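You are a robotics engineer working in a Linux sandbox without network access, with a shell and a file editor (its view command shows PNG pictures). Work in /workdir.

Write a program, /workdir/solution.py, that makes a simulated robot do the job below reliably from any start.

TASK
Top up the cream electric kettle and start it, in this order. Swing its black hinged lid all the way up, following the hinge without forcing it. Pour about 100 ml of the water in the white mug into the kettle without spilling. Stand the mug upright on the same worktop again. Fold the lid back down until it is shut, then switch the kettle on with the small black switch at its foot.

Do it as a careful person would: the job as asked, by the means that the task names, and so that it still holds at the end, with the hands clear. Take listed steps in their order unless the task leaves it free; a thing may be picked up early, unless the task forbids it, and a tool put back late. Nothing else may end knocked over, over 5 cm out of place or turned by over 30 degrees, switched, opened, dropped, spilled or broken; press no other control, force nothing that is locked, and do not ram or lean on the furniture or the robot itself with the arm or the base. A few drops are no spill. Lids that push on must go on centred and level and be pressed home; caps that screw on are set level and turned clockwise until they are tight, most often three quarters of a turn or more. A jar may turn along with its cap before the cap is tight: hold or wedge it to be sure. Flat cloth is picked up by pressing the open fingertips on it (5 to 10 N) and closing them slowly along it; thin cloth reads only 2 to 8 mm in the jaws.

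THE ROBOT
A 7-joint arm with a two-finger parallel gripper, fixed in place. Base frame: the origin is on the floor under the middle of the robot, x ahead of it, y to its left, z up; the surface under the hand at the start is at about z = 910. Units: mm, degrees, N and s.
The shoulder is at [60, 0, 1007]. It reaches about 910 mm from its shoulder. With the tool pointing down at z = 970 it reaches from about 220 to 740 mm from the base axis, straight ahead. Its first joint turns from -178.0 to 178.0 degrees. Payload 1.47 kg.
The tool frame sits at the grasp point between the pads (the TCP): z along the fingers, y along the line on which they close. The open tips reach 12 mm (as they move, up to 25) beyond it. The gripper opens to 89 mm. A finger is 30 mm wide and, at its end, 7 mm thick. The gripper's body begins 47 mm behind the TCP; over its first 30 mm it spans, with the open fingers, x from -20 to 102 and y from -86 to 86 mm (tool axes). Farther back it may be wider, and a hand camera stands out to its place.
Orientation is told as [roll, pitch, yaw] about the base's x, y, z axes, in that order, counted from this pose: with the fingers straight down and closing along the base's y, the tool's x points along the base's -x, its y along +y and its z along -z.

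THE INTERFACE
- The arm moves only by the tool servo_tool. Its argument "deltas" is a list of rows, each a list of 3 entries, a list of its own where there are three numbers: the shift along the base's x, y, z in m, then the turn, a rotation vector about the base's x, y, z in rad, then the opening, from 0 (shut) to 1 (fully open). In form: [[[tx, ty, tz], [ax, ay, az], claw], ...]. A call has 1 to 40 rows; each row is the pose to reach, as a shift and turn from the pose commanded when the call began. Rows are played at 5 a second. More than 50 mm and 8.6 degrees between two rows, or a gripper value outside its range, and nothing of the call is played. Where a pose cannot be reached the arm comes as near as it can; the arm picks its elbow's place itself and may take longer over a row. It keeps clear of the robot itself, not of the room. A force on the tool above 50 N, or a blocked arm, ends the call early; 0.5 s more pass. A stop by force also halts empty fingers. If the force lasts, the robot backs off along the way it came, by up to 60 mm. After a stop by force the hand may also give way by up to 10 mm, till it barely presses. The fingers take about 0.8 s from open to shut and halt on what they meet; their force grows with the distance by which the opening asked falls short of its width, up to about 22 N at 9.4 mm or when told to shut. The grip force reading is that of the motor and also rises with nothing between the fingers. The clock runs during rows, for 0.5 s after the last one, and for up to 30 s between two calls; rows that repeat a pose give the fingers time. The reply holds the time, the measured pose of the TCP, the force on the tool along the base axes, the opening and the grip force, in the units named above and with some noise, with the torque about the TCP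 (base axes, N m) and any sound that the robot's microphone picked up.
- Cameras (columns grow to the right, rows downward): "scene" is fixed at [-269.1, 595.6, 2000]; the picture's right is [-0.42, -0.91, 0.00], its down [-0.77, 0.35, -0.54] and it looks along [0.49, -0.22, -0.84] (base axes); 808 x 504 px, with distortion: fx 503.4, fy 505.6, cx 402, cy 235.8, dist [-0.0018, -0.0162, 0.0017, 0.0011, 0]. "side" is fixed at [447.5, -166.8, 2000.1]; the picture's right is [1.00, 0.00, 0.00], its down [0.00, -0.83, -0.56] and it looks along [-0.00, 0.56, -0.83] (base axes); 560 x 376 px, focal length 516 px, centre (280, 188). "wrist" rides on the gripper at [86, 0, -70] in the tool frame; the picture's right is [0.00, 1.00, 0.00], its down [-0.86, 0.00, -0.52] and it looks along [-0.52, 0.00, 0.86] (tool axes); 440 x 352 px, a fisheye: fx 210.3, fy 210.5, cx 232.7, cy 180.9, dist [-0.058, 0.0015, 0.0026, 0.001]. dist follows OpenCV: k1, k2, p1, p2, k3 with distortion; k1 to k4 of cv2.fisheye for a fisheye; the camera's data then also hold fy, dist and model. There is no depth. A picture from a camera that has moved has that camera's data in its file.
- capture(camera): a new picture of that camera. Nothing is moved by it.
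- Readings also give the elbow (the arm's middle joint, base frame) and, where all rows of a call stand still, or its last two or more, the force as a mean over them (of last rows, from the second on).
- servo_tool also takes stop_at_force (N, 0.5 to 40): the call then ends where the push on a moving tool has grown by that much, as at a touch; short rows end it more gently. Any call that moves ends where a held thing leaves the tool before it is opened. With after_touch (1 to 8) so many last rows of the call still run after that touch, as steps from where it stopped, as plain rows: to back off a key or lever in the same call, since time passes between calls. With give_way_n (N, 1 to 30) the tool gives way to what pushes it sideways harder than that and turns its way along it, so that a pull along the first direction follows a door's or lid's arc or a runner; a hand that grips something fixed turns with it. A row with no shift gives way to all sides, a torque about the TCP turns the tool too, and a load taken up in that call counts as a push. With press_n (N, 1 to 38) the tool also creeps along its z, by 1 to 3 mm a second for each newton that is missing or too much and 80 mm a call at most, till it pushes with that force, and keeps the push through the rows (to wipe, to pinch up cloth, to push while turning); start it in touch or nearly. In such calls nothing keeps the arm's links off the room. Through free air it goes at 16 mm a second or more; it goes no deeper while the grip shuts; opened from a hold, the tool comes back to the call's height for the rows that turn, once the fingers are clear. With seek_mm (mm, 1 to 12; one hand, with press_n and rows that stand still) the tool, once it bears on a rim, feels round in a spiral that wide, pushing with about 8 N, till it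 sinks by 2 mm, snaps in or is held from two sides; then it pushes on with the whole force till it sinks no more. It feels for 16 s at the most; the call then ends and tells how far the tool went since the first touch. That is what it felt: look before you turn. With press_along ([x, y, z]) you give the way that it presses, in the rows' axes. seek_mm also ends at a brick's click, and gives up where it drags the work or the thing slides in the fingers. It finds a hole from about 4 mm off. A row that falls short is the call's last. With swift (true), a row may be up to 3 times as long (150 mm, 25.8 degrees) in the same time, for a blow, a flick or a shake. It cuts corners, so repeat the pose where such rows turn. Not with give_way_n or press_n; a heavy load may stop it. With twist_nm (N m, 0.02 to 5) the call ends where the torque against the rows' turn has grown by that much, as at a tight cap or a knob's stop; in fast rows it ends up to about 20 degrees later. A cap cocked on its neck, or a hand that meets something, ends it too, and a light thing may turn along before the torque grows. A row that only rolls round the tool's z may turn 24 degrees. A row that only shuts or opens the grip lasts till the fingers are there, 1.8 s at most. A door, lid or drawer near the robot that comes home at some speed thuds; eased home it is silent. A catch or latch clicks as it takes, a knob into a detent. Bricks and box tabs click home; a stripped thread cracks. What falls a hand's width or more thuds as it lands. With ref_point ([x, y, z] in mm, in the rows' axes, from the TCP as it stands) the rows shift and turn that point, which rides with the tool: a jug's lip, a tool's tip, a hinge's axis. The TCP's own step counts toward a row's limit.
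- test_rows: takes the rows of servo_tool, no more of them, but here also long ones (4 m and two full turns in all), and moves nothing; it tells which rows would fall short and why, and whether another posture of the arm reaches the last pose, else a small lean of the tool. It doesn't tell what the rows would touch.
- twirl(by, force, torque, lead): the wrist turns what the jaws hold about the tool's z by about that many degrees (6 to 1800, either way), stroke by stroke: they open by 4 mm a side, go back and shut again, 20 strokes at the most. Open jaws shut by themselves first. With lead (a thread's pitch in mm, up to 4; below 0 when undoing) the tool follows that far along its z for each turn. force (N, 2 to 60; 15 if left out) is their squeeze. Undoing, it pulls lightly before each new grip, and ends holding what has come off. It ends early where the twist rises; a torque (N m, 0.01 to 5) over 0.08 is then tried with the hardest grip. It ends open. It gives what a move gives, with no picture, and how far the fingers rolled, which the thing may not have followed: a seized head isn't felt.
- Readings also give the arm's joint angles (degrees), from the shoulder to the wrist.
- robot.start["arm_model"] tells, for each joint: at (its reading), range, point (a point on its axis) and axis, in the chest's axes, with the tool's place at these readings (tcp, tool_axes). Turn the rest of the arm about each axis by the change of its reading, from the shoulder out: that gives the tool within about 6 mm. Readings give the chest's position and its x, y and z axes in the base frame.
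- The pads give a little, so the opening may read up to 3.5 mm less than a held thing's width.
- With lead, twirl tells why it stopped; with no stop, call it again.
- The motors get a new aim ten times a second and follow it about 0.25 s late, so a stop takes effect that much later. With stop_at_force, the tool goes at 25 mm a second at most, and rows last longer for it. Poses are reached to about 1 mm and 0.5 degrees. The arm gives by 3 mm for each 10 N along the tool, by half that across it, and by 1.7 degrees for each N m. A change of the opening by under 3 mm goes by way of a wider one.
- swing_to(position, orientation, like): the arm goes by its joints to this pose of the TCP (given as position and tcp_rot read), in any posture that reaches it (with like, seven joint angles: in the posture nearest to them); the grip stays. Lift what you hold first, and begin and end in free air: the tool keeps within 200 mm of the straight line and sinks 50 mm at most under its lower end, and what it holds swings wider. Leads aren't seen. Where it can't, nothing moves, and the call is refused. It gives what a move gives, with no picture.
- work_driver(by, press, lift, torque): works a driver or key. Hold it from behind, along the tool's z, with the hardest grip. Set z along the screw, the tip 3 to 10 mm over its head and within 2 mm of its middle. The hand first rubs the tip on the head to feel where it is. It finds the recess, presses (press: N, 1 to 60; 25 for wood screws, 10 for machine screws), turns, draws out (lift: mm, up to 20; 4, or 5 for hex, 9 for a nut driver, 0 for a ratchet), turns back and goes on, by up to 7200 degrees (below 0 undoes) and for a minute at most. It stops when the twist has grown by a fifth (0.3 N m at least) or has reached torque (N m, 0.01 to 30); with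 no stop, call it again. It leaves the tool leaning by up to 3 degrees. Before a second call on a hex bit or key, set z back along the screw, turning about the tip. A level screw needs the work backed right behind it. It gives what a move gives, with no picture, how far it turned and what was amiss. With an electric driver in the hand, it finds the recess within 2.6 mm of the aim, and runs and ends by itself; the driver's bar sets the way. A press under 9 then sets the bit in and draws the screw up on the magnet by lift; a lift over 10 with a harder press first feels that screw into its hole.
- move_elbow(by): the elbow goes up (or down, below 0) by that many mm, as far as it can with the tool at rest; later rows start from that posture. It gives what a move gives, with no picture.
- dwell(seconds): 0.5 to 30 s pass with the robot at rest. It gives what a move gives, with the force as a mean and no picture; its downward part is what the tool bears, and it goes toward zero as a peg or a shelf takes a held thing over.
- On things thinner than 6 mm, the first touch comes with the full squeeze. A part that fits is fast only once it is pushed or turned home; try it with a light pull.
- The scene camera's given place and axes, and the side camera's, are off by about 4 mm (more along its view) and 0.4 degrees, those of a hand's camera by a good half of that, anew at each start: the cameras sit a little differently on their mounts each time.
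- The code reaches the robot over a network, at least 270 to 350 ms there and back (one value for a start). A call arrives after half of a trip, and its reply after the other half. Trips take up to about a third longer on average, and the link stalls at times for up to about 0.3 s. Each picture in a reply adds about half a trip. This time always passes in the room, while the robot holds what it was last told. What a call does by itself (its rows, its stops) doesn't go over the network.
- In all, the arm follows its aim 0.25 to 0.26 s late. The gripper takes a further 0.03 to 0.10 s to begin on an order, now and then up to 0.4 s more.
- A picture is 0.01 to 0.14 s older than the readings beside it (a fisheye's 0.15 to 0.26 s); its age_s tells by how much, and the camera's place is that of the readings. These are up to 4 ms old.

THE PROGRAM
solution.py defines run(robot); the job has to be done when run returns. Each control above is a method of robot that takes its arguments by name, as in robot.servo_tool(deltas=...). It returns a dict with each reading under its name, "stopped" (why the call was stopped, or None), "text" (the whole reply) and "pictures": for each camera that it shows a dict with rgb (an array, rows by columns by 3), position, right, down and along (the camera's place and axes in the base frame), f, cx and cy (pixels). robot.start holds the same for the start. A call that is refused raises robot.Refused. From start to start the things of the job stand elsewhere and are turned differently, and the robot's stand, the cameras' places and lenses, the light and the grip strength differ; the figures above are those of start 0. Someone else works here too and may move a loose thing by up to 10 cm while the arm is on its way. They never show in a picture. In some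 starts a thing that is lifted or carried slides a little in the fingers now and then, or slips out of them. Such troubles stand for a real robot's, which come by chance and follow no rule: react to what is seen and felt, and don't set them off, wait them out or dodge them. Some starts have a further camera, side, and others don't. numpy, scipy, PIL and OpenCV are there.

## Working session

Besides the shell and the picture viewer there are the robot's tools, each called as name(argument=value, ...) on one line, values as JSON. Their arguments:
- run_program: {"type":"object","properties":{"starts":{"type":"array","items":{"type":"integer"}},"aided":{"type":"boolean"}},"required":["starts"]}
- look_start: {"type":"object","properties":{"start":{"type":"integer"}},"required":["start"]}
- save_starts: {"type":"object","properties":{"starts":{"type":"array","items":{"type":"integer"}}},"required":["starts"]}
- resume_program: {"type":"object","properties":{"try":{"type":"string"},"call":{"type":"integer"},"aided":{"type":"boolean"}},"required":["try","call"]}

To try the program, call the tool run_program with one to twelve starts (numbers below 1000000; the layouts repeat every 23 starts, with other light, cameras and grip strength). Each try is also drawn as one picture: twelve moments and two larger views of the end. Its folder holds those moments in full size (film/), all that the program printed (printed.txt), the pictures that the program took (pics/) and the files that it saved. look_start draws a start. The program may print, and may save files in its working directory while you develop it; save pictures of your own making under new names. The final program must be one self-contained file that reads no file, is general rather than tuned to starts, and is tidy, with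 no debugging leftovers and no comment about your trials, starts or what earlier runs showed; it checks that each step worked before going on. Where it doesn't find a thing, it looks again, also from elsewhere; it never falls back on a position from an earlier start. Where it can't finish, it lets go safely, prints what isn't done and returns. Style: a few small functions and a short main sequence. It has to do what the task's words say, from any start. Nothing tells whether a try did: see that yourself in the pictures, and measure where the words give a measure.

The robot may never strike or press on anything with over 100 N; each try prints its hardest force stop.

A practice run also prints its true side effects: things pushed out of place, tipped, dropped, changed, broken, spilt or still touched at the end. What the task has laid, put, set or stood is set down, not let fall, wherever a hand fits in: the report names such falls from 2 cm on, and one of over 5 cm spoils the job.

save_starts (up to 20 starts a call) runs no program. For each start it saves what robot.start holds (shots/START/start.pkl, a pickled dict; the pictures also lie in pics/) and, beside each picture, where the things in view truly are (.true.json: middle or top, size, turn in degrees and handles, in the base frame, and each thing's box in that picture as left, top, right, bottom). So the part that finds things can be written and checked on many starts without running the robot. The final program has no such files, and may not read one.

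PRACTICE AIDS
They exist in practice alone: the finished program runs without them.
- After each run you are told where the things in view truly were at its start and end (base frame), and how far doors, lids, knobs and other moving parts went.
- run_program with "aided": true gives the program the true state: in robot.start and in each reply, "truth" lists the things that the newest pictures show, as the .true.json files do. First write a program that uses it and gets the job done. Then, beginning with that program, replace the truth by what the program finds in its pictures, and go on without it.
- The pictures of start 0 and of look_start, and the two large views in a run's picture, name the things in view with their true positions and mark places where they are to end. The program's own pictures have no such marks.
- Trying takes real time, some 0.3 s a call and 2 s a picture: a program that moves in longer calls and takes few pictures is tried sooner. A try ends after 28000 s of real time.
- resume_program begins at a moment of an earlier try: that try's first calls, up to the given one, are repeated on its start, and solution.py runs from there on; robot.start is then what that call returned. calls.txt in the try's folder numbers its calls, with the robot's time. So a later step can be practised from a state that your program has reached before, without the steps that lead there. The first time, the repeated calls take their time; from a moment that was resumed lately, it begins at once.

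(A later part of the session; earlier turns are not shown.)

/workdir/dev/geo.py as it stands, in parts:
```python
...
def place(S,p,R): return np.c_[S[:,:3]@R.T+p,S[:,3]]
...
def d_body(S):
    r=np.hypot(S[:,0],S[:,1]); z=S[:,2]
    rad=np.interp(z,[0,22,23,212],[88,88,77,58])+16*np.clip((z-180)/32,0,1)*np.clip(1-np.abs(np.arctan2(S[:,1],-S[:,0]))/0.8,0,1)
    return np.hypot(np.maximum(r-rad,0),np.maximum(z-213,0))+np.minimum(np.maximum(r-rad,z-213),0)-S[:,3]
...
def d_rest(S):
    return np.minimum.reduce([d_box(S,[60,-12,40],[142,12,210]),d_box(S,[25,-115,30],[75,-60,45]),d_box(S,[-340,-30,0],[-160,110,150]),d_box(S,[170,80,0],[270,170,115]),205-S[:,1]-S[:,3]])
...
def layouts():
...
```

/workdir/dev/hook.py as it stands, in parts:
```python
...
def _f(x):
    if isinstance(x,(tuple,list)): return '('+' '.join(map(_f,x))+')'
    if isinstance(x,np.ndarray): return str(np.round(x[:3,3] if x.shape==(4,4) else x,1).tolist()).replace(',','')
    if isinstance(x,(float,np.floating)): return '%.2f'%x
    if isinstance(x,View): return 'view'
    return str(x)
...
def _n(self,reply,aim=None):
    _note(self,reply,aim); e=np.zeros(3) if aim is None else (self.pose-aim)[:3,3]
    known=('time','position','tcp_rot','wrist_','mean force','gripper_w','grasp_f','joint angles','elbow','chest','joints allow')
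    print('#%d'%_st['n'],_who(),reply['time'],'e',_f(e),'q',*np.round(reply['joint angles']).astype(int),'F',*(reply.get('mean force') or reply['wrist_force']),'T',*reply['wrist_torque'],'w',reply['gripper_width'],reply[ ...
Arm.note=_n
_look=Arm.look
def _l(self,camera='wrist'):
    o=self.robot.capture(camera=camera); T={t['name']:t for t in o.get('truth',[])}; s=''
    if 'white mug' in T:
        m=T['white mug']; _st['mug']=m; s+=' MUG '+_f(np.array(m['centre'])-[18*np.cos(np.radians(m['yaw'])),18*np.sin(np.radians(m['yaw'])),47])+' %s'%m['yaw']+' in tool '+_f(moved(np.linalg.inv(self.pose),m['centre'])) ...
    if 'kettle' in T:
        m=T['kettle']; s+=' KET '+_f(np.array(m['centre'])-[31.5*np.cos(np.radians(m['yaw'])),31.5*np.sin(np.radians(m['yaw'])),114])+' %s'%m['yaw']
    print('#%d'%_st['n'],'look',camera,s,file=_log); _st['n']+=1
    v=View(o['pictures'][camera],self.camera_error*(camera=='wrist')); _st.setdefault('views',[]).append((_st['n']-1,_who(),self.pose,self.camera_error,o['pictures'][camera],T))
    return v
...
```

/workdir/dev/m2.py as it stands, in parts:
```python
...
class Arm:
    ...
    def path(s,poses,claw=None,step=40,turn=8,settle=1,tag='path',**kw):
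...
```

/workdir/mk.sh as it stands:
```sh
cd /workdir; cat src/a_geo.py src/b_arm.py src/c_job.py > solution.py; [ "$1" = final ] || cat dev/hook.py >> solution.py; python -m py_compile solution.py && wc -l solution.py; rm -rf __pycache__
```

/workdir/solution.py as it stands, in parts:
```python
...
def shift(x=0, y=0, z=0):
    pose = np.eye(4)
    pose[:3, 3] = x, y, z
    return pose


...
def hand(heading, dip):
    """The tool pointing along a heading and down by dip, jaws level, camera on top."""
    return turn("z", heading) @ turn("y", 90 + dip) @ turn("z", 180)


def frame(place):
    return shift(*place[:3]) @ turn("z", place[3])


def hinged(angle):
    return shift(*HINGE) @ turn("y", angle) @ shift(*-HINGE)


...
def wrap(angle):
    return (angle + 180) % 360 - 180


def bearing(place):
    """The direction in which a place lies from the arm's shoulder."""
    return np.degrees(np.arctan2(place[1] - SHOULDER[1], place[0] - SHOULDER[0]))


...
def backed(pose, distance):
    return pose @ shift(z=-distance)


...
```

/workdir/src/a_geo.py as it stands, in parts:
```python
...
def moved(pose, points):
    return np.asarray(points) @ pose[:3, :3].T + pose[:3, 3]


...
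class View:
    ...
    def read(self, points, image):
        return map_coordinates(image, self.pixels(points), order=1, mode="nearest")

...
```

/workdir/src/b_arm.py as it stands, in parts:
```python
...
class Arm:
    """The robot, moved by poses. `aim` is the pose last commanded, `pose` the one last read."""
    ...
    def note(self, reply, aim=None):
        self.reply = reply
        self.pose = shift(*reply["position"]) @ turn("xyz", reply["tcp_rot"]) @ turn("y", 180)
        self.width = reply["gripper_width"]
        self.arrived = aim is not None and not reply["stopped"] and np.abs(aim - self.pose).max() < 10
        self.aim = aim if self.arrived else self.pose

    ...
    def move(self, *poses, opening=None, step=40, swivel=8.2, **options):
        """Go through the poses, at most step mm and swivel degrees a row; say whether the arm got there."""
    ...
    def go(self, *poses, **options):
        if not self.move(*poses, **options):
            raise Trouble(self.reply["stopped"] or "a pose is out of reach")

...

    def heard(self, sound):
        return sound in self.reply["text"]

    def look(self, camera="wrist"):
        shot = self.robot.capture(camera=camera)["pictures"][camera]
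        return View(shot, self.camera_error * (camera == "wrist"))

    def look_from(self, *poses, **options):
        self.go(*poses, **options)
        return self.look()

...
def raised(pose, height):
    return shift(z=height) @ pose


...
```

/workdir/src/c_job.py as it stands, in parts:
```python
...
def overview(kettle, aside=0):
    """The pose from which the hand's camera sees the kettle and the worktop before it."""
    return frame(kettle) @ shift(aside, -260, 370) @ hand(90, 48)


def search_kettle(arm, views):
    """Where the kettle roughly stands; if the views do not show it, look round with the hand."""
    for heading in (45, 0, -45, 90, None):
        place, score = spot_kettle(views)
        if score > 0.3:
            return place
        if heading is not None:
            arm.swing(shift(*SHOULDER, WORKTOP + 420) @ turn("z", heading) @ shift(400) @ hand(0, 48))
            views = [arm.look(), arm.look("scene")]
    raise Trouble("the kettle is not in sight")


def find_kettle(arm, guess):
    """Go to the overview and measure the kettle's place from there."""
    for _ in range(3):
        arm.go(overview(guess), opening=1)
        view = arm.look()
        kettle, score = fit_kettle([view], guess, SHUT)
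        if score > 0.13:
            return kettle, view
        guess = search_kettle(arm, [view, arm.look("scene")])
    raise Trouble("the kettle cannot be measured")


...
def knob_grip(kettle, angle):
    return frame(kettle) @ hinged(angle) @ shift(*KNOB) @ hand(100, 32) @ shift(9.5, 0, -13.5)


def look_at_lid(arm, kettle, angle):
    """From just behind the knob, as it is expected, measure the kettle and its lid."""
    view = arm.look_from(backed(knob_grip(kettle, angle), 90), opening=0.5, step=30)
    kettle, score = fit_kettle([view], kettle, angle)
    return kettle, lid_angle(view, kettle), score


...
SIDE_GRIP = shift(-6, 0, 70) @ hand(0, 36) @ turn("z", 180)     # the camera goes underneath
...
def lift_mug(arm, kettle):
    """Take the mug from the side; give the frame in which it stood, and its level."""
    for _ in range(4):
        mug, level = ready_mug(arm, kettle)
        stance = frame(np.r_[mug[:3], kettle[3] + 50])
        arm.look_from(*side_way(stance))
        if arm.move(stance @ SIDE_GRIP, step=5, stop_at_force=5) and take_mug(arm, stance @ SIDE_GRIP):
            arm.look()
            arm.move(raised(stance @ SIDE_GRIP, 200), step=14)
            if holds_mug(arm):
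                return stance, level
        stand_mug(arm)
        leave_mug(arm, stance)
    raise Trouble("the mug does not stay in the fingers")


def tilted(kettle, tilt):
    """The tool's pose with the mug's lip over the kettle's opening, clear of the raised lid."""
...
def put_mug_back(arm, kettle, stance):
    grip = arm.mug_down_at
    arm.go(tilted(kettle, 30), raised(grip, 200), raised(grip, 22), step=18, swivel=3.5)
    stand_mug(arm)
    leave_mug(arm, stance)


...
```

```bash
cd /workdir && ls runs | tail -30 && ls runs/017_start1 runs/017_start1/pics | head -80 && cat dev/lg.sh && cut -c1-200 runs/017_start1/log.txt | head -130
```

```text
011_start22
011_start26
011_start3
011_start32
011_start4
011_start6
011_start8
011_start9
012_start1
012_start14
012_start2
012_start20
012_start22
012_start26
012_start3
012_start32
012_start4
012_start6
012_start8
012_start9
015_start14
015_start41
015_start62
016_start14
016_start62
016_start9
017_start1
017_start20
017_start6
017_start9
runs/017_start1:
calls.txt
film
film.png
log.txt
pics
printed.txt
solution.py
views.pkl

runs/017_start1/pics:
000_scene.json
000_scene.png
000_side.json
000_side.png
000_wrist.json
000_wrist.png
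005_wrist.json
005_wrist.png
007_wrist.json
007_wrist.png
010_wrist.json
010_wrist.png
021_wrist.json
021_wrist.png
024_wrist.json
024_wrist.png
026_wrist.json
026_wrist.png
029_wrist.json
029_wrist.png
031_wrist.json
031_wrist.png
034_wrist.json
034_wrist.png
048_wrist.json
048_wrist.png
050_wrist.json
050_wrist.png
052_wrist.json
052_wrist.png
055_wrist.json
055_wrist.png
061_wrist.json
061_wrist.png
066_wrist.json
066_wrist.png
081_wrist.json
081_wrist.png
083_wrist.json
083_wrist.png
095_wrist.json
095_wrist.png
097_wrist.json
097_wrist.png
100_wrist.json
100_wrist.png
107_wrist.json
107_wrist.png
# usage: lg.sh run pattern
sed -E "s/ KET .*//; s/'foot_top_z'/z/; s/: the force on the tool changed.*/ FORCE/; s/look wrist  //" runs/$1/log.txt | grep -E "$2" | cut -c1-${3:-170}
#0 __init__ 0.0 e [0.0 0.0 0.0] q 81 -25 -35 66 -20 133 -145 F -0.5 0.0 0.0 T 0.01 0.02 0.05 w 88.6 
#1 get_ready 1.3 e [0.0 -0.1 0.0] q 81 -25 -35 66 -20 133 -145 F -0.03 -0.23 -0.02 T 0.0 0.02 0.03 w 88.6 
     spot_kettle -> ([530.0 506.0 910.0 -43.4] 0.54)
#2 get_ready/swing 6.4 e [-0.1 -0.4 0.2] q 48 -33 0 114 -1 57 2 F -0.4 -0.3 0.4 T 0.01 -0.02 0.0 w 88.6 
#3 get_ready/load 7.7 e [0.0 -0.4 0.1] q 48 -33 0 114 -1 57 1 F -0.05 0.1 -0.18 T 0.01 0.0 -0.02 w 88.6 
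#4 look wrist  MUG [322.1 266.3 910.0] 100.0 in tool [-250.4 -2.4 209.3] {'tilt': 0, 'foot_top_z': [910.0, 1005.0]} KET [531.7 501.3 910.0] -45.0
     camera_error -> ([0.9 -1.8 0.9] 0.53)
#5 swing_lid/find_kettle 9.4 e [0.0 -0.4 0.1] q 48 -33 0 114 -1 57 1 F 0.47 0.06 -0.01 T 0.01 0.0 0.01 w 88.6 
#6 look wrist  MUG [322.1 266.3 910.0] 100.0 in tool [-250.4 -2.4 209.3] {'tilt': 0, 'foot_top_z': [910.0, 1005.0]} KET [531.7 501.3 910.0] -45.0
     fit_kettle -> ([530.4 500.6 910.1 -45.1] 0.30)
#7 look_at_lid/look_from 12.6 e [0.8 0.8 1.1] q 58 -9 -11 115 18 17 -22 F -0.6 -0.7 -0.3 T 0.02 -0.03 0.0 w 44.2 
#8 look wrist  MUG [322.1 266.3 910.0] 100.0 in tool [-332.8 -34.9 -50.4] {'tilt': 0, 'foot_top_z': [910.0, 1005.0]} KET [531.7 501.3 910.0] -45.0
     fit_kettle -> ([530.8 501.5 912.0 -45.2] 0.32)
     lid_angle -> 0.00
#9 swing_lid/carry_knob 15.2 e [-0.8 0.5 0.1] q 59 3 -11 108 26 14 -28 F 0.1 0.1 0.1 T -0.01 0.01 -0.02 w 44.2 
#10 swing_lid/carry_knob 17.6 e [0.4 -0.6 -0.1] q 58 7 -10 104 29 13 -31 F 0.7 -0.2 -0.2 T 0.03 0.02 0.0 w 44.2 
#11 carry_knob/grip 19.2 e [0.5 -0.7 0.1] q 59 7 -10 104 29 13 -31 F 0.16 0.04 0.01 T 0.0 0.0 0.02 w 26.3 
#12 carry_knob/grip 20.7 e [1.0 -0.9 0.3] q 59 7 -10 104 29 13 -30 F 0.66 -0.64 0.19 T -0.05 -0.02 -0.01 w 23.4 
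#13 swing_lid/carry_knob 28.1 e [0.3 1.2 -1.1] q 37 13 -12 100 113 59 -41 F -0.4 -0.1 -8.7 T -0.25 -0.14 0.03 w 23.4 
#14 carry_knob/grip 29.7 e [0.0 0.3 1.4] q 37 13 -12 100 113 59 -41 F -0.06 0.26 -2.66 T -0.01 0.01 0.02 w 44.6 
#15 swing_lid/carry_knob 31.3 e [1.0 0.3 -0.1] q 35 10 -13 105 112 62 -41 F 0.1 0.3 -0.1 T -0.01 0.01 0.0 w 44.6 
     carry_knob -> 82.00
#16 look_at_lid/look_from 32.8 e [-0.7 -0.9 -2.6] q 32 3 -16 113 108 67 -43 F 0.3 -0.6 0.3 T -0.01 0.0 0.0 w 44.6 
#17 look wrist  MUG [322.1 266.3 910.0] 100.0 in tool [-274.4 177.1 -131.0] {'tilt': 0, 'foot_top_z': [910.0, 1005.0]} KET [531.7 501.3 910.0] -45.0
     fit_kettle -> ([533.4 500.5 911.5 -45.5] 0.25)
     lid_angle -> 82.00
#18 find_mug/look_from 36.7 e [0.5 -1.9 -1.2] q 20 -36 17 114 16 59 -9 F 0.2 0.1 0.9 T 0.02 -0.03 -0.04 w 88.7 
#19 look wrist  MUG [322.1 266.3 910.0] 100.0 in tool [-249.2 2.0 210.6] {'tilt': 0, 'foot_top_z': [910.0, 1005.0]} KET [531.7 501.3 910.0] -45.0
     spot_mug -> ([319.1 269.2 911.5 47.5] 0.88)
#20 find_mug/look_from 39.9 e [-0.5 -2.9 0.2] q 29 -53 26 138 20 73 0 F -0.4 1.5 0.5 T -0.01 -0.01 -0.01 w 88.7 
#21 look wrist  MUG [322.1 266.3 910.0] 100.0 in tool [37.2 97.9 153.9] {'tilt': 0, 'foot_top_z': [910.0, 1005.0]} KET [531.7 501.3 910.0] -45.0
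#22 find_mug/look_from 42.6 e [1.5 -1.3 -0.8] q 21 -44 0 139 8 69 -27 F 0.5 -0.7 -1.1 T 0.02 -0.03 -0.01 w 88.7 
#23 look wrist  MUG [322.1 266.3 910.0] 100.0 in tool [35.3 -122.4 152.1] {'tilt': 0, 'foot_top_z': [910.0, 1005.0]} KET [531.7 501.3 910.0] -45.0
#24 find_mug/look_from 44.7 e [1.3 1.9 -3.0] q 27 -53 13 147 16 61 -14 F -0.6 0.2 -0.2 T -0.03 0.0 -0.03 w 88.7 
#25 look wrist  MUG [322.1 266.3 910.0] 100.0 in tool [1.6 -10.3 134.8] {'tilt': 0, 'foot_top_z': [910.0, 1005.0]} KET [531.7 501.3 910.0] -45.0
     fit_mug -> ([321.6 267.0 911.5 46.0] 0.56)
     handle_yaw -> (99 0.38)
#26 shift_mug/look_from 48.1 e [0.3 1.6 1.2] q 24 -21 18 125 7 76 -20 F -0.7 0.8 0.0 T 0.0 -0.03 0.01 w 88.7 
#27 look wrist  MUG [322.1 266.3 910.0] 100.0 in tool [11.7 -10.3 83.7] {'tilt': 0, 'foot_top_z': [910.0, 1005.0]} KET [531.7 501.3 910.0] -45.0
     fit_mug -> ([321.2 267.8 911.5 46.0] 0.39)
#28 ready_mug/shift_mug 51.8 e [-0.1 0.6 -0.5] q 25 -20 19 133 7 66 -20 F -0.3 -0.8 -0.1 T 0.04 0.01 0.0 w 88.7 
#29 take_mug/grip 53.4 e [0.1 0.5 -0.1] q 25 -20 19 133 7 66 -20 F 0.21 -0.22 -0.03 T 0.0 0.01 0.01 w 79.2 
#30 shift_mug/take_mug 55.2 e [0.8 -0.0 -1.0] q 25 -21 18 131 7 69 -20 F -0.2 -0.5 -4.1 T -0.03 0.01 0.01 w 79.2 
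#31 ready_mug/shift_mug 61.5 e [0.7 -1.0 -0.1] q 30 4 24 107 -2 70 70 F -0.2 0.0 -4.3 T 0.0 -0.01 0.0 w 79.2 
#32 shift_mug/stand_mug 65.8 e [-0.3 -0.1 5.9] q 30 4 24 109 -2 67 70 F 0.0 -1.5 -2.1 T 0.04 0.04 0.04 w 79.2 stopped in row 17: the force on the tool changed by as much as was asked; the commanded po
#33 stand_mug/grip 67.2 e [-0.5 -0.7 0.1] q 30 4 24 109 -2 67 70 F -0.22 -0.31 -0.51 T 0.01 -0.03 -0.01 w 88.6 
#34 ready_mug/shift_mug 69.4 e [0.3 0.4 0.5] q 30 4 24 93 -2 84 70 F 0.0 -0.7 -0.1 T -0.02 0.0 0.01 w 88.6 
#35 ready_mug/shift_mug 72.0 e [0.5 0.5 0.1] q 28 3 26 94 -1 83 9 F 0.5 0.0 0.8 T 0.01 0.0 0.0 w 88.6 
#36 find_mug/look_from 73.9 e [-2.5 0.6 1.7] q 35 -26 29 123 10 62 6 F 0.3 0.2 -0.4 T 0.01 -0.03 -0.01 w 88.6 
#37 look wrist  MUG [354.7 396.4 910.0] 25.0 in tool [40.7 120.5 156.0] {'tilt': 0, 'foot_top_z': [910.0, 1005.0]} KET [531.7 501.3 910.0] -45.0
#38 find_mug/look_from 76.6 e [1.0 -2.5 1.7] q 28 -22 7 123 10 62 -22 F 0.4 -0.3 0.3 T 0.01 -0.01 0.01 w 88.6 
#39 look wrist  MUG [354.7 396.4 910.0] 25.0 in tool [40.7 -103.8 157.0] {'tilt': 0, 'foot_top_z': [910.0, 1005.0]} KET [531.7 501.3 910.0] -45.0
#40 find_mug/look_from 78.6 e [-1.0 -1.9 0.5] q 32 -28 18 132 12 50 -9 F -0.4 0.8 0.4 T 0.0 0.0 0.0 w 88.6 
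#41 look wrist  MUG [354.7 396.4 910.0] 25.0 in tool [9.3 7.4 142.0] {'tilt': 0, 'foot_top_z': [910.0, 1005.0]} KET [531.7 501.3 910.0] -45.0
     fit_mug -> ([354.0 396.3 911.5 46.8] 0.54)
     handle_yaw -> (24 0.43)
#42 lift_mug/look_from 84.8 e [0.4 0.8 1.7] q 48 -18 30 136 -55 56 -75 F 1.0 0.6 0.4 T 0.0 0.0 0.0 w 88.6 
#43 look wrist  MUG [354.7 396.4 910.0] 25.0 in tool [7.4 6.1 114.0] {'tilt': 0, 'foot_top_z': [910.0, 1005.0]} KET [531.7 501.3 910.0] -45.0
#44 lift_mug 89.5 e [0.7 0.0 1.4] q 42 -8 27 136 -68 48 -68 F -0.3 0.8 0.5 T -0.03 0.0 -0.05 w 88.6 
#45 take_mug/settle 90.7 e [-0.3 -0.1 0.8] q 42 -8 27 136 -68 48 -68 F 0.6 0.4 -0.1 T -0.01 0.03 0.02 w 88.6 
#46 take_mug/grip 92.3 e [-1.0 -0.3 -0.5] q 42 -8 27 136 -68 48 -67 F -0.05 0.07 0.09 T -0.03 -0.01 0.02 w 78.0 
#47 lift_mug/take_mug 94.2 e [-0.5 0.7 -0.1] q 43 -10 26 135 -65 49 -71 F 0.7 -0.1 -3.9 T 0.01 0.03 0.02 w 78.0 
#48 look wrist  MUG [354.8 397.1 928.0] 26.0 in tool [5.5 6.7 33.8] {'tilt': 0, 'foot_top_z': [928.0, 1023.0]} KET [531.7 501.3 910.0] -45.0
#49 lift_mug 98.3 e [0.1 0.1 -1.2] q 45 -18 23 117 -47 61 -99 F -1.0 0.2 -4.5 T 0.0 0.04 -0.01 w 78.0 
     tilt_leaving -> 54.89
#50 pour 104.1 e [0.1 -0.5 -1.5] q 40 22 25 71 -48 56 -62 F 0.1 0.3 -4.5 T -0.11 0.06 0.0 w 76.9 
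#51 look wrist  MUG [517.1 570.4 1133.0] 5.0 in tool [9.7 7.2 38.6] {'tilt': 48, 'foot_top_z': [1119.0, 1241.0]} KET [531.7 501.3 910.0] -45.0
#52 pour/load 115.4 e [-0.0 -0.5 -1.4] q 40 22 25 71 -48 56 -62 F -0.04 0.02 -4.32 T -0.09 0.06 0.03 w 76.9 
     tilt_leaving -> 73.57
#53 pour 118.8 e [-2.0 -1.6 -2.5] q 39 22 26 71 -48 56 -62 F -0.4 0.3 -3.7 T -0.09 0.03 0.01 w 76.9 
#54 pour/load 120.6 e [-1.9 -1.6 -2.3] q 39 22 26 71 -48 56 -62 F -0.01 -0.08 -3.44 T -0.13 0.04 -0.01 w 76.9 
#55 pour/load 131.4 e [-1.9 -1.6 -2.3] q 39 22 26 71 -48 56 -62 F 0.03 -0.05 -3.33 T -0.08 0.04 -0.01 w 76.9 
     pour -> 100.92
#56 put_mug_back 138.0 e [1.0 -0.2 -0.1] q 40 -10 28 135 -64 48 -72 F 0.6 0.7 -3.6 T -0.01 0.1 -0.01 w 77.5 
#57 put_mug_back/stand_mug 140.1 e [-0.7 0.0 23.9] q 40 -10 29 135 -65 48 -72 F -0.3 0.5 -1.5 T -0.04 0.08 -0.02 w 77.5 stopped in row 6: the force on the tool changed by as much as was asked; the com
#58 stand_mug/grip 141.5 e [0.2 -0.2 0.0] q 40 -10 29 135 -65 48 -71 F -0.23 0.1 -0.26 T -0.04 0.01 -0.05 w 88.9 
#59 put_mug_back/leave_mug 143.9 e [0.2 0.5 0.5] q 46 -20 31 135 -52 56 -78 F -0.2 0.8 -0.4 T 0.01 0.0 -0.02 w 88.9 
#60 put_mug_back/leave_mug 149.6 e [-0.1 0.0 0.3] q 42 3 14 85 -1 92 12 F -0.2 0.7 0.2 T 0.02 0.03 0.0 w 88.9 
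#61 swing_lid/find_kettle 151.8 e [1.9 -0.4 0.7] q 41 -33 5 113 2 58 2 F -0.2 -0.2 0.5 T -0.03 0.0 0.01 w 88.9 
#62 look wrist  MUG [362.4 396.0 910.0] 30.0 in tool [-156.5 -40.3 296.6] {'tilt': 0, 'foot_top_z': [910.0, 1005.0]} KET [531.7 501.3 910.0] -45.0
     fit_kettle -> ([531.4 501.7 908.8 -45.3] 0.22)
#63 look_at_lid/look_from 155.7 e [1.1 0.5 0.4] q 66 6 -52 112 110 71 -41 F -0.4 -0.4 -0.7 T 0.01 0.01 0.0 w 44.5 
#64 look wrist  MUG [362.4 396.0 910.0] 30.0 in tool [-247.0 192.9 -0.2] {'tilt': 0, 'foot_top_z': [910.0, 1005.0]} KET [531.7 501.3 910.0] -45.0
     fit_kettle -> ([533.2 500.6 911.2 -45.6] 0.25)
     lid_angle -> 83.00
#65 swing_lid/carry_knob 158.2 e [1.2 -0.3 -1.5] q 69 15 -52 104 117 68 -39 F -0.5 0.2 -1.0 T 0.01 0.0 -0.04 w 44.5 
#66 swing_lid/carry_knob 160.6 e [0.6 0.4 -1.0] q 68 18 -50 101 119 67 -38 F -0.4 -0.2 0.6 T 0.0 0.0 -0.01 w 44.5 
#67 carry_knob/settle 161.8 e [0.4 0.1 -0.7] q 69 18 -50 101 119 67 -37 F 0.9 0.2 0.7 T -0.02 0.01 0.01 w 44.5 
#68 carry_knob/grip 163.5 e [-0.4 -0.3 -0.3] q 69 18 -50 101 119 67 -37 F -0.06 0.06 -0.62 T -0.03 0.02 -0.02 w 26.5 
#69 carry_knob/grip 165.7 e [-0.2 0.3 -1.4] q 68 18 -50 101 119 67 -37 F -0.6 0.1 -0.49 T -0.02 -0.13 0.09 w 23.7 
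#70 swing_lid/carry_knob 173.1 e [0.5 -3.5 7.8] q 107 15 -64 101 52 20 -45 F 0.8 -2.9 -2.8 T -0.05 0.01 0.06 w 23.7 
#71 carry_knob/grip 175.9 e [0.4 -3.2 5.8] q 106 15 -64 101 52 20 -45 F 0.3 -0.2 -0.39 T 0.0 -0.06 0.04 w 44.9  |heard: click
#72 swing_lid/carry_knob 177.7 e [-1.5 0.7 1.5] q 120 7 -74 107 39 17 -36 F -0.4 0.1 0.3 T 0.02 0.02 -0.02 w 44.9 
     carry_knob -> 4.35
#73 look_at_lid/look_from 179.4 e [-0.8 -1.6 1.7] q 159 18 -122 110 58 31 -46 F -0.6 -0.7 0.4 T 0.02 0.02 -0.01 w 44.9 
#74 look wrist  MUG [362.4 396.0 910.0] 30.0 in tool [-270.6 -43.8 66.3] {'tilt': 0, 'foot_top_z': [910.0, 1005.0]} KET [532.1 499.7 910.0] -46.0
     fit_kettle -> ([530.8 499.4 910.6 -45.6] 0.27)
     lid_angle -> 1.50
#75 switch_on/find_kettle 182.1 e [1.0 2.7 -0.8] q 173 43 -150 112 37 67 -23 F 0.1 0.9 -0.6 T 0.0 -0.04 0.01 w 88.6 
#76 look wrist  MUG [362.4 396.0 910.0] 30.0 in tool [-154.6 -35.8 295.3] {'tilt': 0, 'foot_top_z': [910.0, 1005.0]} KET [532.1 499.7 910.0] -46.0
     fit_kettle -> ([530.7 498.8 910.2 -45.8] 0.29)
#77 switch_on/look_from 184.9 e [-1.5 0.5 -1.8] q 147 22 -131 119 60 63 -80 F 0.5 0.3 -0.3 T 0.02 0.02 0.01 w 0.2 
#78 look wrist  MUG [362.4 396.0 910.0] 30.0 in tool [-49.6 -119.1 157.3] {'tilt': 0, 'foot_top_z': [910.0, 1005.0]} KET [532.1 499.7 910.0] -46.0
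     fit_kettle -> ([532.1 498.6 907.9 -45.9] 0.29)
#79 switch_on 188.2 e [-0.7 -0.7 0.5] q 147 -10 -108 123 39 26 -69 F -1.4 -0.1 -0.2 T 0.02 -0.02 0.0 w 0.2 
#80 switch_on 190.0 e [-0.1 -0.5 0.7] q 148 -12 -109 124 37 23 -69 F 0.7 0.3 0.2 T 0.02 0.0 0.02 w 0.2 
#81 switch_on 192.4 e [0.3 -0.8 1.0] q 149 -13 -110 124 36 21 -69 F 0.2 -1.0 -0.4 T 0.02 0.01 -0.05 w 0.2  |heard: click
#82 switch_on 194.2 e [0.6 0.7 0.9] q 146 -8 -108 122 39 27 -69 F 0.0 0.0 -0.9 T 0.02 0.03 0.0 w 0.2 
#83 switch_on/look_from 196.4 e [1.7 0.2 0.5] q 143 23 -128 118 61 64 -80 F 0.0 0.7 0.3 T 0.01 0.02 0.0 w 0.2 
#84 look wrist  MUG [362.4 396.0 910.0] 30.0 in tool [-51.9 -122.8 158.1] {'tilt': 0, 'foot_top_z': [910.0, 1005.0]} KET [532.1 499.7 910.0] -46.0
     switch_glow -> 255.00
     switch_glow -> 47.11
#85 switch_on 200.1 e [-2.3 -0.5 0.9] q 106 78 -158 108 89 122 -44 F -0.7 -0.1 -0.4 T 0.01 0.01 -0.01 w 0.2 
```

```bash
cd /workdir && cat dev/base.py dev/sheet.py dev/data.py | head -120; ls runs/017_start1/pics/*wrist.png | wc -l; python dev/sheet.py /tmp/s.png 1.3 3 runs/017_start1/pics/0{55,61,66}_wrist.png runs/017_start6/pics/$(ls runs/017_start6/pics | grep wrist.png | sed -n 16p) runs/017_start6/pics/$(ls runs/017_start6/pics | grep wrist.png | sed -n 17p) runs/017_start6/pics/$(ls runs/017_start6/pics | grep wrist.png | sed -n 18p)
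```

```text
import numpy as np, pickle
from scipy.spatial.transform import Rotation as Rot
from scipy.optimize import least_squares
np.set_printoptions(precision=2,suppress=True,linewidth=160)
R0=np.diag([-1.,1,-1]); UP=np.array([0,0,1.])
def unit(v): v=np.asarray(v,float); return v/np.linalg.norm(v)
def rot(axis,deg): return Rot.from_rotvec(unit(axis)*np.radians(deg)).as_matrix()
def hd(az): return np.array([np.cos(np.radians(az)),np.sin(np.radians(az)),0])
def tool(az,dip):
    z=hd(az)*np.cos(np.radians(dip))-UP*np.sin(np.radians(dip)); y=hd(az-90)
    return np.column_stack([np.cross(y,z),y,z])
PTS=np.array([[60,0,1007],[60,0,1007],[60,0,1300],[112.5,0,1300],[35,0,1642.5],[35,0,1642.5],[-41,0,1739.5]],float)
AX=np.array([[0,0,1],[0,1,0]]*3+[[0,0,1]],float)
LIM=np.array([[-175.0, 175.0], [-116.0, 118.0], [-175.0, 175.0], [-3.0, 181.0], [-175.0, 175.0], [-95.0, 178.0], [-175.0, 175.0]])
def fk(q,full=False):
    R=np.eye(3);t=np.zeros(3);P=[];A=[]
    for p,a,x in zip(PTS,AX,np.radians(q)):
        P.append(R@p+t);A.append(R@a)
        c,s=np.cos(x),np.sin(x)
        Ri=np.array([[c,-s,0],[s,c,0],[0,0,1]]) if a[2] else np.array([[c,0,s],[0,1,0],[-s,0,c]])
        t=R@(p-Ri@p)+t;R=R@Ri
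    p=R@np.array([-41,0,1889.3])+t; R=R@np.diag([-1.,-1,1])
    return (p,R,np.array(P),np.array(A)) if full else (p,R)
def ik(p,R,q0,it=60):
    q=np.array(q0,float)
    for _ in range(it):
        pp,RR,P,A=fk(q,True)
        e=np.r_[p-pp,200*Rot.from_matrix(R@RR.T).as_rotvec()]
        if np.linalg.norm(e)<0.1: break
        J=np.vstack([np.cross(A,pp-P).T,200*A.T])
        dq=np.degrees(J.T@np.linalg.solve(J@J.T+100*np.eye(6),e))
        q=np.clip(q+dq*min(1,15/np.abs(dq).max()),LIM[:,0],LIM[:,1])
    return q,np.linalg.norm(e)
class Arm:
    def __init__(s,robot):
        s.r=robot; s.take(robot.start); s.claw=min(1.0,robot.start['gripper_width']/88.5); s.shots=[]
    def take(s,o):
        s.o=o; s.p=np.array(o['position']); s.R=Rot.from_euler('xyz',o['tcp_rot'],degrees=True).as_matrix()@R0
        return o
    def say(s,tag):
        o=s.o
        print(tag,'t',o['time'],o['position'],o['tcp_rot'],'q',o['joint angles'],'F',o['wrist_force'],o.get('mean force'),'T',o['wrist_torque'],'w',o['gripper_width'],o['grasp_force'],o['stopped'] or '')
        known=('time','position','tcp_rot','wrist_','mean force','gripper_w','grasp_f','joint angles','elbow','chest','joints allow')
        for l in o['text'].split('\n'):
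            if not l.startswith(known): print('    |',l)
    def path(s,poses,claw=None,settle=2,tag='path',**kw):
        if claw is not None: s.claw=claw
        poses=list(poses)+[poses[-1]]*settle
        rows=[[((p-s.p)/1000).tolist(),Rot.from_matrix(R@s.R.T).as_rotvec().tolist(),s.claw] for p,R in poses]
        o=s.take(s.r.servo_tool(deltas=rows,**kw)); s.say(tag); return o
    def go(s,p,R=None,step=35,turn=7,tag='go',**kw):
        if R is None: R=s.R
        d=np.asarray(p)-s.p; w=Rot.from_matrix(R@s.R.T).as_rotvec()
        n=int(max(np.linalg.norm(d)/step,np.degrees(np.linalg.norm(w))/turn))+1
        return s.path([(s.p+d*k/n,Rot.from_rotvec(w*k/n).as_matrix()@s.R) for k in range(1,n+1)],tag=tag,**kw)
    def grip(s,claw,n=3): return s.path([(s.p,s.R)],claw=claw,settle=n,tag='grip')
    def swing(s,p,R,like):
        o=s.take(s.r.swing_to(position=list(map(float,p)),orientation=Rot.from_matrix(R@R0).as_euler('xyz',degrees=True).tolist(),like=list(map(float,like)))); s.say('swing'); return o
    def dwell(s,t):
        o=s.take(s.r.dwell(seconds=t)); s.say('dwell'); return o
    def snap(s,*cams):
        for c in cams or ('wrist',):
            o=s.r.capture(camera=c); s.shots.append(o)
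        return o
def truth(o): return {t['name']:t for t in o.get('truth',[])}
import sys,cv2,glob,numpy as np
out=sys.argv[1]; sc=float(sys.argv[2]); nc=int(sys.argv[3]); fs=sys.argv[4:]
ims=[]
for f in fs:
    im=cv2.imread(f); im=cv2.resize(im,None,fx=sc,fy=sc,interpolation=cv2.INTER_CUBIC if sc>1 else cv2.INTER_AREA)
    cv2.putText(im,'/'.join(f.split('/')[-3:]),(5,15),0,0.45,(0,255,255),1); ims.append(im)
h=max(i.shape[0] for i in ims); w=max(i.shape[1] for i in ims)
ims=[np.pad(i,((0,h-i.shape[0]),(0,w-i.shape[1]),(0,0))) for i in ims]
while len(ims)%nc: ims.append(ims[0]*0)
cv2.imwrite(out,np.vstack([np.hstack(ims[i:i+nc]) for i in range(0,len(ims),nc)]))
import sys; sys.path.insert(0,'/workdir/dev')
import glob,json,re,numpy as np,cv2
from cam import *
from geo import layouts,hd,rot,UP,unit
LAY=layouts()
def runs(n='012'):
    out=[]
    for d in sorted(glob.glob(f'/workdir/runs/{n}_start*'),key=lambda s:int(s.split('start')[-1])):
        s=int(d.split('start')[-1]); out.append((s,LAY[s%23],[load(f) for f in sorted(glob.glob(d+'/pics/*wrist.png'))]))
    return out
def toolframe(c):
    # tool axes from the nominal mount
    Bc=np.array([c['right'],c['down'],c['along']]); a=np.radians(31)
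    Bt=np.array([[0,1,0],[-np.cos(a),0,-np.sin(a)],[-np.sin(a),0,np.cos(a)]]); R=Bc.T@Bt
    return np.array(c['position'])-R@[86,0,-70],R
22
```

View /tmp/s.png

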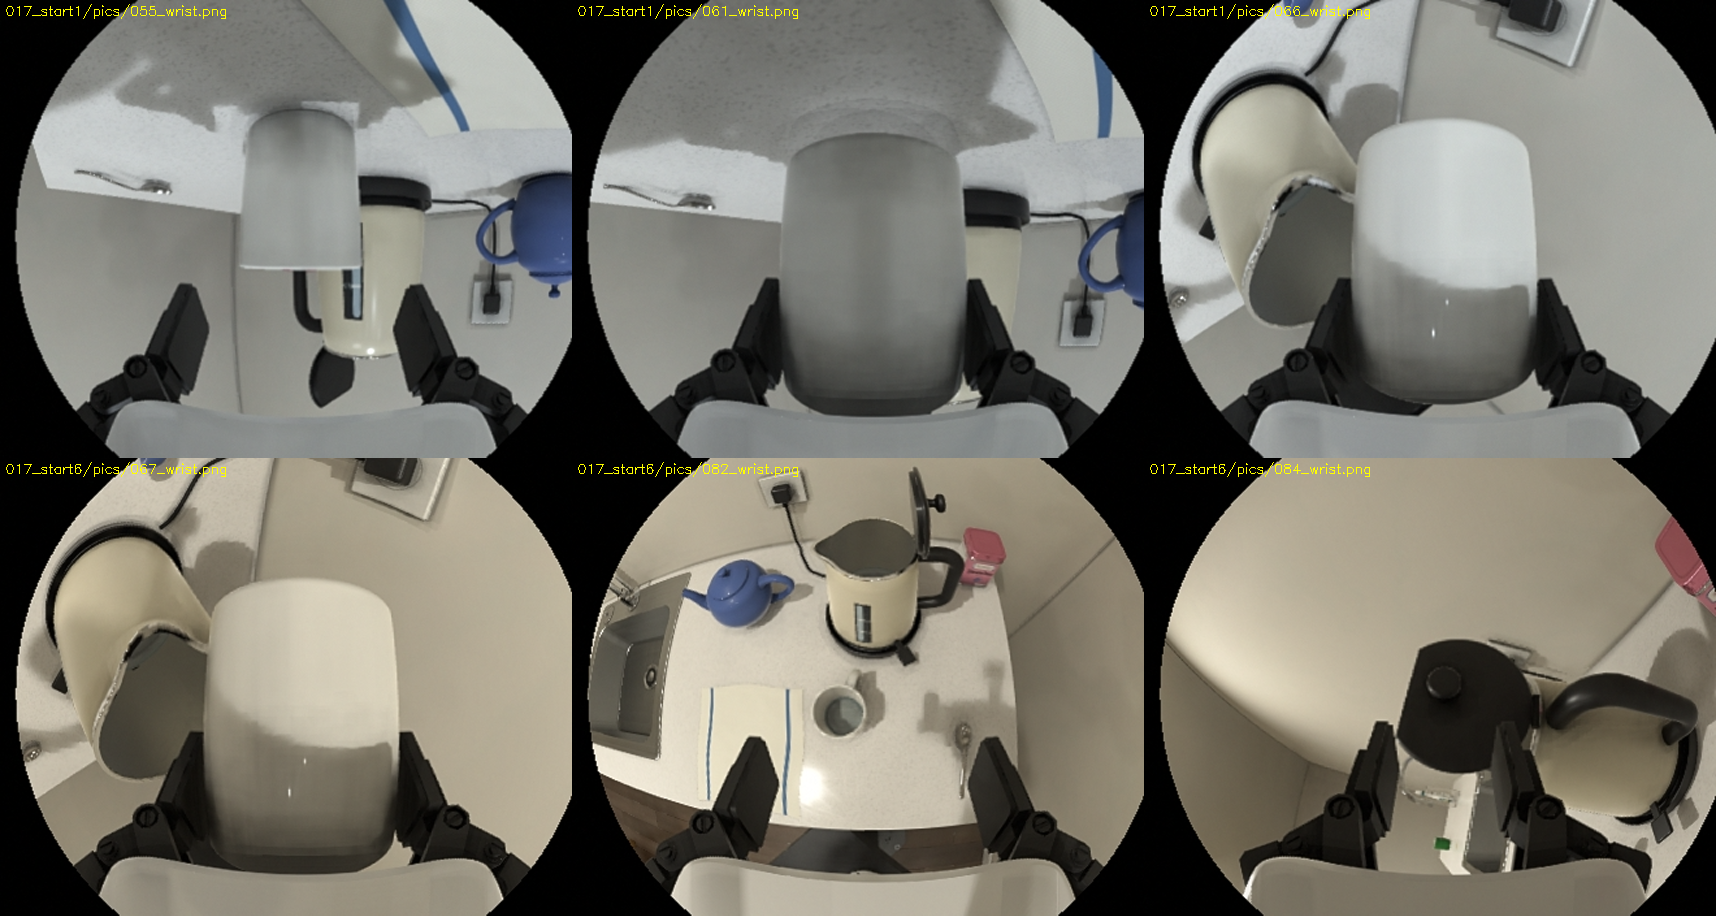

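```bash
cd /workdir && sed -n 1,40p dev/geo.py; cat > dev/sing.py <<'EOF'
import sys; sys.path.insert(0,'/workdir/dev'); sys.path.insert(0,'/workdir')
import numpy as np, base, geo
import solution as S
LAY=geo.layouts()
print(LAY[0])
EOF
sh mk.sh final; python dev/sing.py
```

```text
import sys; sys.path.insert(0,'dev')
from base import *
import json,glob
def hand(w=77):
    S=[]
    for s in(-1,1):
        for x in(-11,11):
            for z in(9,-8,-22): S.append([x,s*(w/2+3.5),z,5])
            S.append([x*.7,s*(w/2+11),-32,9]); S.append([x*.5,s*(w/2+27),-49,10])
        S.append([0,s*(w/2+35),-68,8]); S.append([0,s*30,-67,22]); S.append([0,s*20,-100,31]); S.append([-43,s*18,-92,15]);S.append([-43,s*18,-111,15])
    S+=[[0,0,-67,22],[0,0,-135,43],[0,0,-170,40],[0,47,-162,10],[86,0,-82,21],[58,0,-106,8],[0,0,-210,42],[0,0,-247,42]]
    return np.array(S,float)
def armsph(q):
    p,R,P,A=fk(q,True); S=[]
    for t in(-60,0,60): S.append([*(P[5]+t*A[5]),45])
    for t in np.linspace(0,1,6): S.append([*(P[5]-A[4]*342*t),55])
    S.append([*P[3],70])
    return np.array(S)
def mugsph(hz=None):
    S=[[36*np.cos(t),36*np.sin(t),z,3] for t in np.radians(np.arange(0,360,15)) for z in(3,20,35,50,65,80,92)]
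    if hz is not None:
        for r,z in((50,80),(64,76),(71,62),(68,45),(58,30),(45,21)): S.append([*(r*hd(hz)[:2]),z,6])
    return np.array(S,float)
def place(S,p,R): return np.c_[S[:,:3]@R.T+p,S[:,3]]
# kettle frame: x = handle direction, origin on the worktop
def d_body(S):
    r=np.hypot(S[:,0],S[:,1]); z=S[:,2]
    rad=np.interp(z,[0,22,23,212],[88,88,77,58])+16*np.clip((z-180)/32,0,1)*np.clip(1-np.abs(np.arctan2(S[:,1],-S[:,0]))/0.8,0,1)
    return np.hypot(np.maximum(r-rad,0),np.maximum(z-213,0))+np.minimum(np.maximum(r-rad,z-213),0)-S[:,3]
def d_box(S,lo,hi):
    d=np.maximum(np.array(lo)-S[:,:3],S[:,:3]-hi); return np.linalg.norm(np.maximum(d,0),axis=1)+np.minimum(d.max(1),0)-S[:,3]
def d_lid(S,ang=82):
    P=(S[:,:3]-[61.5,0,215])@rot([0,1,0],ang)+[61.5,0,0]
    r=np.maximum(np.hypot(P[:,0],P[:,1])-58,-41-P[:,0]); h=np.maximum(-5-P[:,2],P[:,2]-10)
    return np.hypot(np.maximum(r,0),np.maximum(h,0))+np.minimum(np.maximum(r,h),0)-S[:,3]
def d_rest(S):
    return np.minimum.reduce([d_box(S,[60,-12,40],[142,12,210]),d_box(S,[25,-115,30],[75,-60,45]),d_box(S,[-340,-30,0],[-160,110,150]),d_box(S,[170,80,0],[270,170,115]),205-S[:,1]-S[:,3]])
def d_top(S): return d_box(S,[-1200,-390,-900],[275,205,0])
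def layouts():
    L=[]
657 solution.py
(array([531.73, 501.27, 910.  ]), -45.0, array([346.39, 269.69, 910.  ]), 65.0)
```

```bash
cd /workdir && cat > dev/sing.py <<'EOF'
import sys; sys.path.insert(0,'/workdir/dev'); sys.path.insert(0,'/workdir')
import numpy as np, base, geo
import solution as S
LAY=geo.layouts()
def q_of(pose,q0):
    return base.ik(pose[:3,3],pose[:3,:3],q0)
def elbow_up(pose,q):
    # solve with J3 = 0 by nulling
    for _ in range(30):
        q=q.copy(); q[2]*=0.5; q,e=q_of(pose,q)
    return q,e
def kg(k,a,h,d): return S.frame(k)@S.hinged(a)@S.shift(*S.KNOB)@S.hand(h,d)@S.shift(9.5,0,-13.5)
for i,(kp,ky,mp,my) in enumerate(LAY):
    k=np.r_[kp,ky]; out=[]
    for h,d in((100,32),(100,40),(110,36)):
        q=np.array([S.bearing(k),-37,0,116,0,60,0.]); J=[]
        for pose in [S.backed(kg(k,0,h,d),90)]+[kg(k,a,h,d) for a in (0,10,20,40,82)]:
            q,e=elbow_up(pose,q); J.append(q[5])
        out.append(np.round(J).astype(int))
    print(i,'d %d rel %d'%(np.hypot(kp[0]-60,kp[1]),S.wrap(ky-S.bearing(k))),*out)
EOF
python dev/sing.py
```

```text
0 d 688 rel -91 [18 12 17 22 34 57] [32 25 28 33 43 65] [33 26 31 37 48 69]
1 d 688 rel -91 [18 12 17 22 34 57] [32 25 28 33 43 65] [33 26 31 37 48 69]
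2 d 738 rel -87 [22 18 23 29 40 59] [36 30 35 40 50 67] [38 33 38 43 53 70]
3 d 688 rel -91 [18 12 17 22 34 57] [32 25 28 33 43 65] [33 26 31 37 48 69]
4 d 638 rel -91 [18 10 15 22 35 60] [32 23 27 32 44 68] [33 25 30 36 49 73]
5 d 737 rel -91 [18 15 19 24 34 54] [33 28 31 35 44 63] [34 29 33 38 47 66]
6 d 638 rel -87 [22 14 21 28 41 65] [34 25 31 37 50 73] [39 29 36 42 55 77]
7 d 688 rel -91 [18 12 17 22 34 57] [32 25 28 33 43 65] [33 26 31 37 48 69]
8 d 740 rel -95 [16 13 15 19 29 50] [32 28 29 31 39 58] [31 26 29 33 42 62]
9 d 670 rel -92 [17 11 15 21 33 58] [31 24 27 32 43 66] [32 25 30 36 47 70]
10 d 687 rel -91 [18 12 17 22 34 57] [32 25 28 33 44 66] [33 26 31 37 48 69]
11 d 738 rel -87 [22 18 23 29 40 59] [36 30 35 40 50 67] [38 33 38 43 53 70]
12 d 637 rel -91 [18 10 15 21 35 60] [32 23 27 32 44 68] [33 24 30 36 49 73]
13 d 740 rel -95 [16 13 15 19 29 50] [32 28 29 31 39 58] [31 26 29 33 42 62]
14 d 690 rel -95 [15 10 12 17 28 52] [31 24 25 28 38 61] [29 22 26 31 42 65]
15 d 687 rel -87 [21 15 22 28 40 62] [34 27 32 38 49 70] [38 30 36 42 54 73]
16 d 640 rel -96 [16  8 11 15 28 55] [30 22 23 27 37 63] [29 20 25 30 42 68]
17 d 690 rel -95 [15 10 12 17 28 52] [31 24 25 28 38 61] [29 22 26 31 42 65]
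18 d 738 rel -87 [22 18 23 29 40 59] [36 30 35 40 50 67] [38 33 38 43 53 70]
19 d 688 rel -91 [18 12 17 22 34 57] [32 25 28 33 43 65] [33 26 31 37 48 69]
20 d 687 rel -87 [21 15 22 28 40 62] [34 27 32 38 49 70] [38 30 36 42 54 73]
21 d 687 rel -91 [18 12 17 22 34 57] [32 25 28 33 44 66] [33 26 31 37 48 69]
22 d 637 rel -91 [18 10 15 21 35 60] [32 23 27 32 44 68] [33 24 30 36 49 73]
```

```bash
cd /workdir && cat > dev/sing2.py <<'EOF'
import sys; sys.path.insert(0,'/workdir/dev'); sys.path.insert(0,'/workdir')
import numpy as np, base, geo
import solution as S
LAY=geo.layouts()
def elbow_up(pose,q):
    for _ in range(30):
        q=q.copy(); q[2]*=0.5; q,e=base.ik(pose[:3,3],pose[:3,:3],q)
    return q,e
def kg(k,a,h,d): return S.frame(k)@S.hinged(a)@S.shift(*S.KNOB)@S.hand(h,d)@S.shift(9.5,0,-13.5)
k0=np.zeros(4)
for h in (90,95,100,105,110):
  for d in (32,36,40,44):
    res=[]
    for a in (0,40,70,83):
        for b in (0,):
            P=S.backed(kg(k0,a,h,d),b); H=geo.place(geo.hand(44),P[:3,3],P[:3,:3])
            res.append(min(geo.d_body(H).min(),geo.d_rest(H).min()))
    J=[];E=[]
    for i in (16,13,18,6):
        kp,ky,_,_=LAY[i]; k=np.r_[kp,ky]; q=np.array([S.bearing(k),-37,0,116,0,60,0.]); jj=[]
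        for a in (0,20,40,82):
            q,e=elbow_up(kg(k,a,h,d),q); jj.append(q[5]); 
        J.append(min(jj)); E.append(q[3])
    print(h,d,'clear',np.round(res),'J6min',np.round(J),'J4 open',np.round(E),e.round(1))
EOF
python dev/sing2.py
```

```text
90 32 clear [21. 47. 52. 41.] J6min [10. 15. 12.  7.] J4 open [111.  88.  80. 104.] 0.1
90 36 clear [21. 48. 52. 40.] J6min [17. 21. 19. 14.] J4 open [109.  85.  76. 101.] 0.1
90 40 clear [22. 48. 51. 38.] J6min [23. 28. 27. 21.] J4 open [107.  82.  72.  98.] 0.1
90 44 clear [22. 48. 50. 36.] J6min [30. 36. 34. 28.] J4 open [104.  78.  66.  94.] 0.1
95 32 clear [21. 47. 47. 36.] J6min [ 8. 13. 14. 10.] J4 open [112.  89.  81. 106.] 0.0
95 36 clear [21. 47. 47. 34.] J6min [15. 20. 21. 16.] J4 open [110.  86.  77. 102.] 0.0
95 40 clear [22. 48. 46. 33.] J6min [22. 27. 28. 23.] J4 open [108.  83.  73.  99.] 0.1
95 44 clear [22. 48. 46. 32.] J6min [28. 35. 35. 29.] J4 open [105.  79.  67.  95.] 0.1
100 32 clear [21. 47. 42. 30.] J6min [ 8. 13. 18. 14.] J4 open [114.  90.  82. 106.] 0.1
100 36 clear [21. 47. 41. 29.] J6min [15. 20. 24. 19.] J4 open [111.  87.  78. 103.] 0.1
100 40 clear [22. 48. 41. 28.] J6min [22. 28. 30. 25.] J4 open [109.  84.  73.  99.] 0.0
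100 44 clear [22. 48. 41. 28.] J6min [28. 35. 37. 31.] J4 open [105.  80.  68.  95.] 0.1
105 32 clear [21. 47. 36. 25.] J6min [11. 16. 23. 20.] J4 open [114.  91.  83. 107.] 0.1
105 36 clear [21. 47. 36. 24.] J6min [17. 22. 28. 24.] J4 open [112.  88.  79. 104.] 0.1
105 40 clear [22. 48. 37. 24.] J6min [23. 29. 34. 29.] J4 open [109.  84.  74. 100.] 0.0
105 44 clear [22. 48. 37. 24.] J6min [30. 36. 40. 34.] J4 open [106.  80.  68.  96.] 0.1
110 32 clear [21. 47. 31. 20.] J6min [15. 20. 28. 26.] J4 open [115.  91.  83. 107.] 0.0
110 36 clear [21. 48. 32. 20.] J6min [20. 26. 33. 29.] J4 open [112.  88.  78. 104.] 0.0
110 40 clear [22. 48. 33. 20.] J6min [26. 32. 38. 33.] J4 open [109.  84.  74. 100.] 0.1
110 44 clear [22. 48. 34. 18.] J6min [32. 39. 44. 38.] J4 open [106.  80.  68.  96.] 0.1
```

```bash
cd /workdir && python - <<'EOF'
import re
p='src/c_job.py'; s=open(p).read()
s=s.replace("hand(100, 32)","hand(100, 40)").replace("backed(knob_grip(kettle, angle), 90)","backed(knob_grip(kettle, angle), 100)")
s=s.replace("""        arm.go(overview(guess), opening=1)
        view = arm.look()""","""        arm.go(overview(guess), opening=1)
        arm.lift_elbow()
        view = arm.look()""")
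s=s.replace("""    view = arm.look_from(backed(knob_grip(kettle, angle), 100), opening=0.5, step=30)
""","""    arm.go(backed(knob_grip(kettle, angle), 100), opening=0.5, step=30)
    arm.lift_elbow()
    view = arm.look()
""")
s=s.replace("""    arm.go(tilted(kettle, 30), raised(grip, 200), raised(grip, 22), step=18, swivel=3.5)
""","""    arm.look()
    arm.go(tilted(kettle, 30), raised(grip, 200), step=18, swivel=3.5)
    arm.look()
    arm.look_from(raised(grip, 45), step=18)
""")
s=s.replace("""            arm.move(raised(stance @ SIDE_GRIP, 200), step=14)
""","""            arm.move(raised(stance @ SIDE_GRIP, 200), step=14)
            arm.look()
""")
open(p,'w').write(s)
p='src/b_arm.py'; s=open(p).read()
s=s.replace('''    def heard(self''','''    def lift_elbow(self):
        if abs(self.reply["joint angles"][2]) > 12:
            self.note(self.robot.move_elbow(by=300), self.aim)

    def heard(self''')
open(p,'w').write(s)
p='dev/hook.py'; s=open(p).read()
s=s.replace("""file=_log); _st['n']+=1
Arm.note=_n""","""_tr(self,reply),file=_log); _st['n']+=1
def _tr(self,reply):
    T={t['name']:t for t in reply.get('truth',[])}; s=''
    if 'white mug' in T:
        m=T['white mug']
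        if getattr(self,'mug_down_at',None) is not None: s+=' HELD '+_f(moved(np.linalg.inv(self.pose),m['centre']))+' tilt %s z %s'%(m.get('tilt'),m.get('foot_top_z'))
    for n,t in T.items():
        old=_st['truth'].get(n)
        if old is not None and np.abs(np.array(t.get('centre',[0]))-old.get('centre',[0])).max()>6 and not (n=='white mug' and getattr(self,'mug_down_at',None) is not None): s+=' MOVED %s %s %s->%s %s'%(n,old['centre'],old['yaw'],t['centre'],t['yaw'])
        _st['truth'][n]=t
    return s
Arm.note=_n""")
s=s.replace("print('#%d'%_st['n'],'look',camera,s,file=_log)","print('#%d'%_st['n'],'look',camera,_tr(self,o),s,file=_log)")
open(p,'w').write(s)
EOF
sh mk.sh
```

```text
720 solution.py
```

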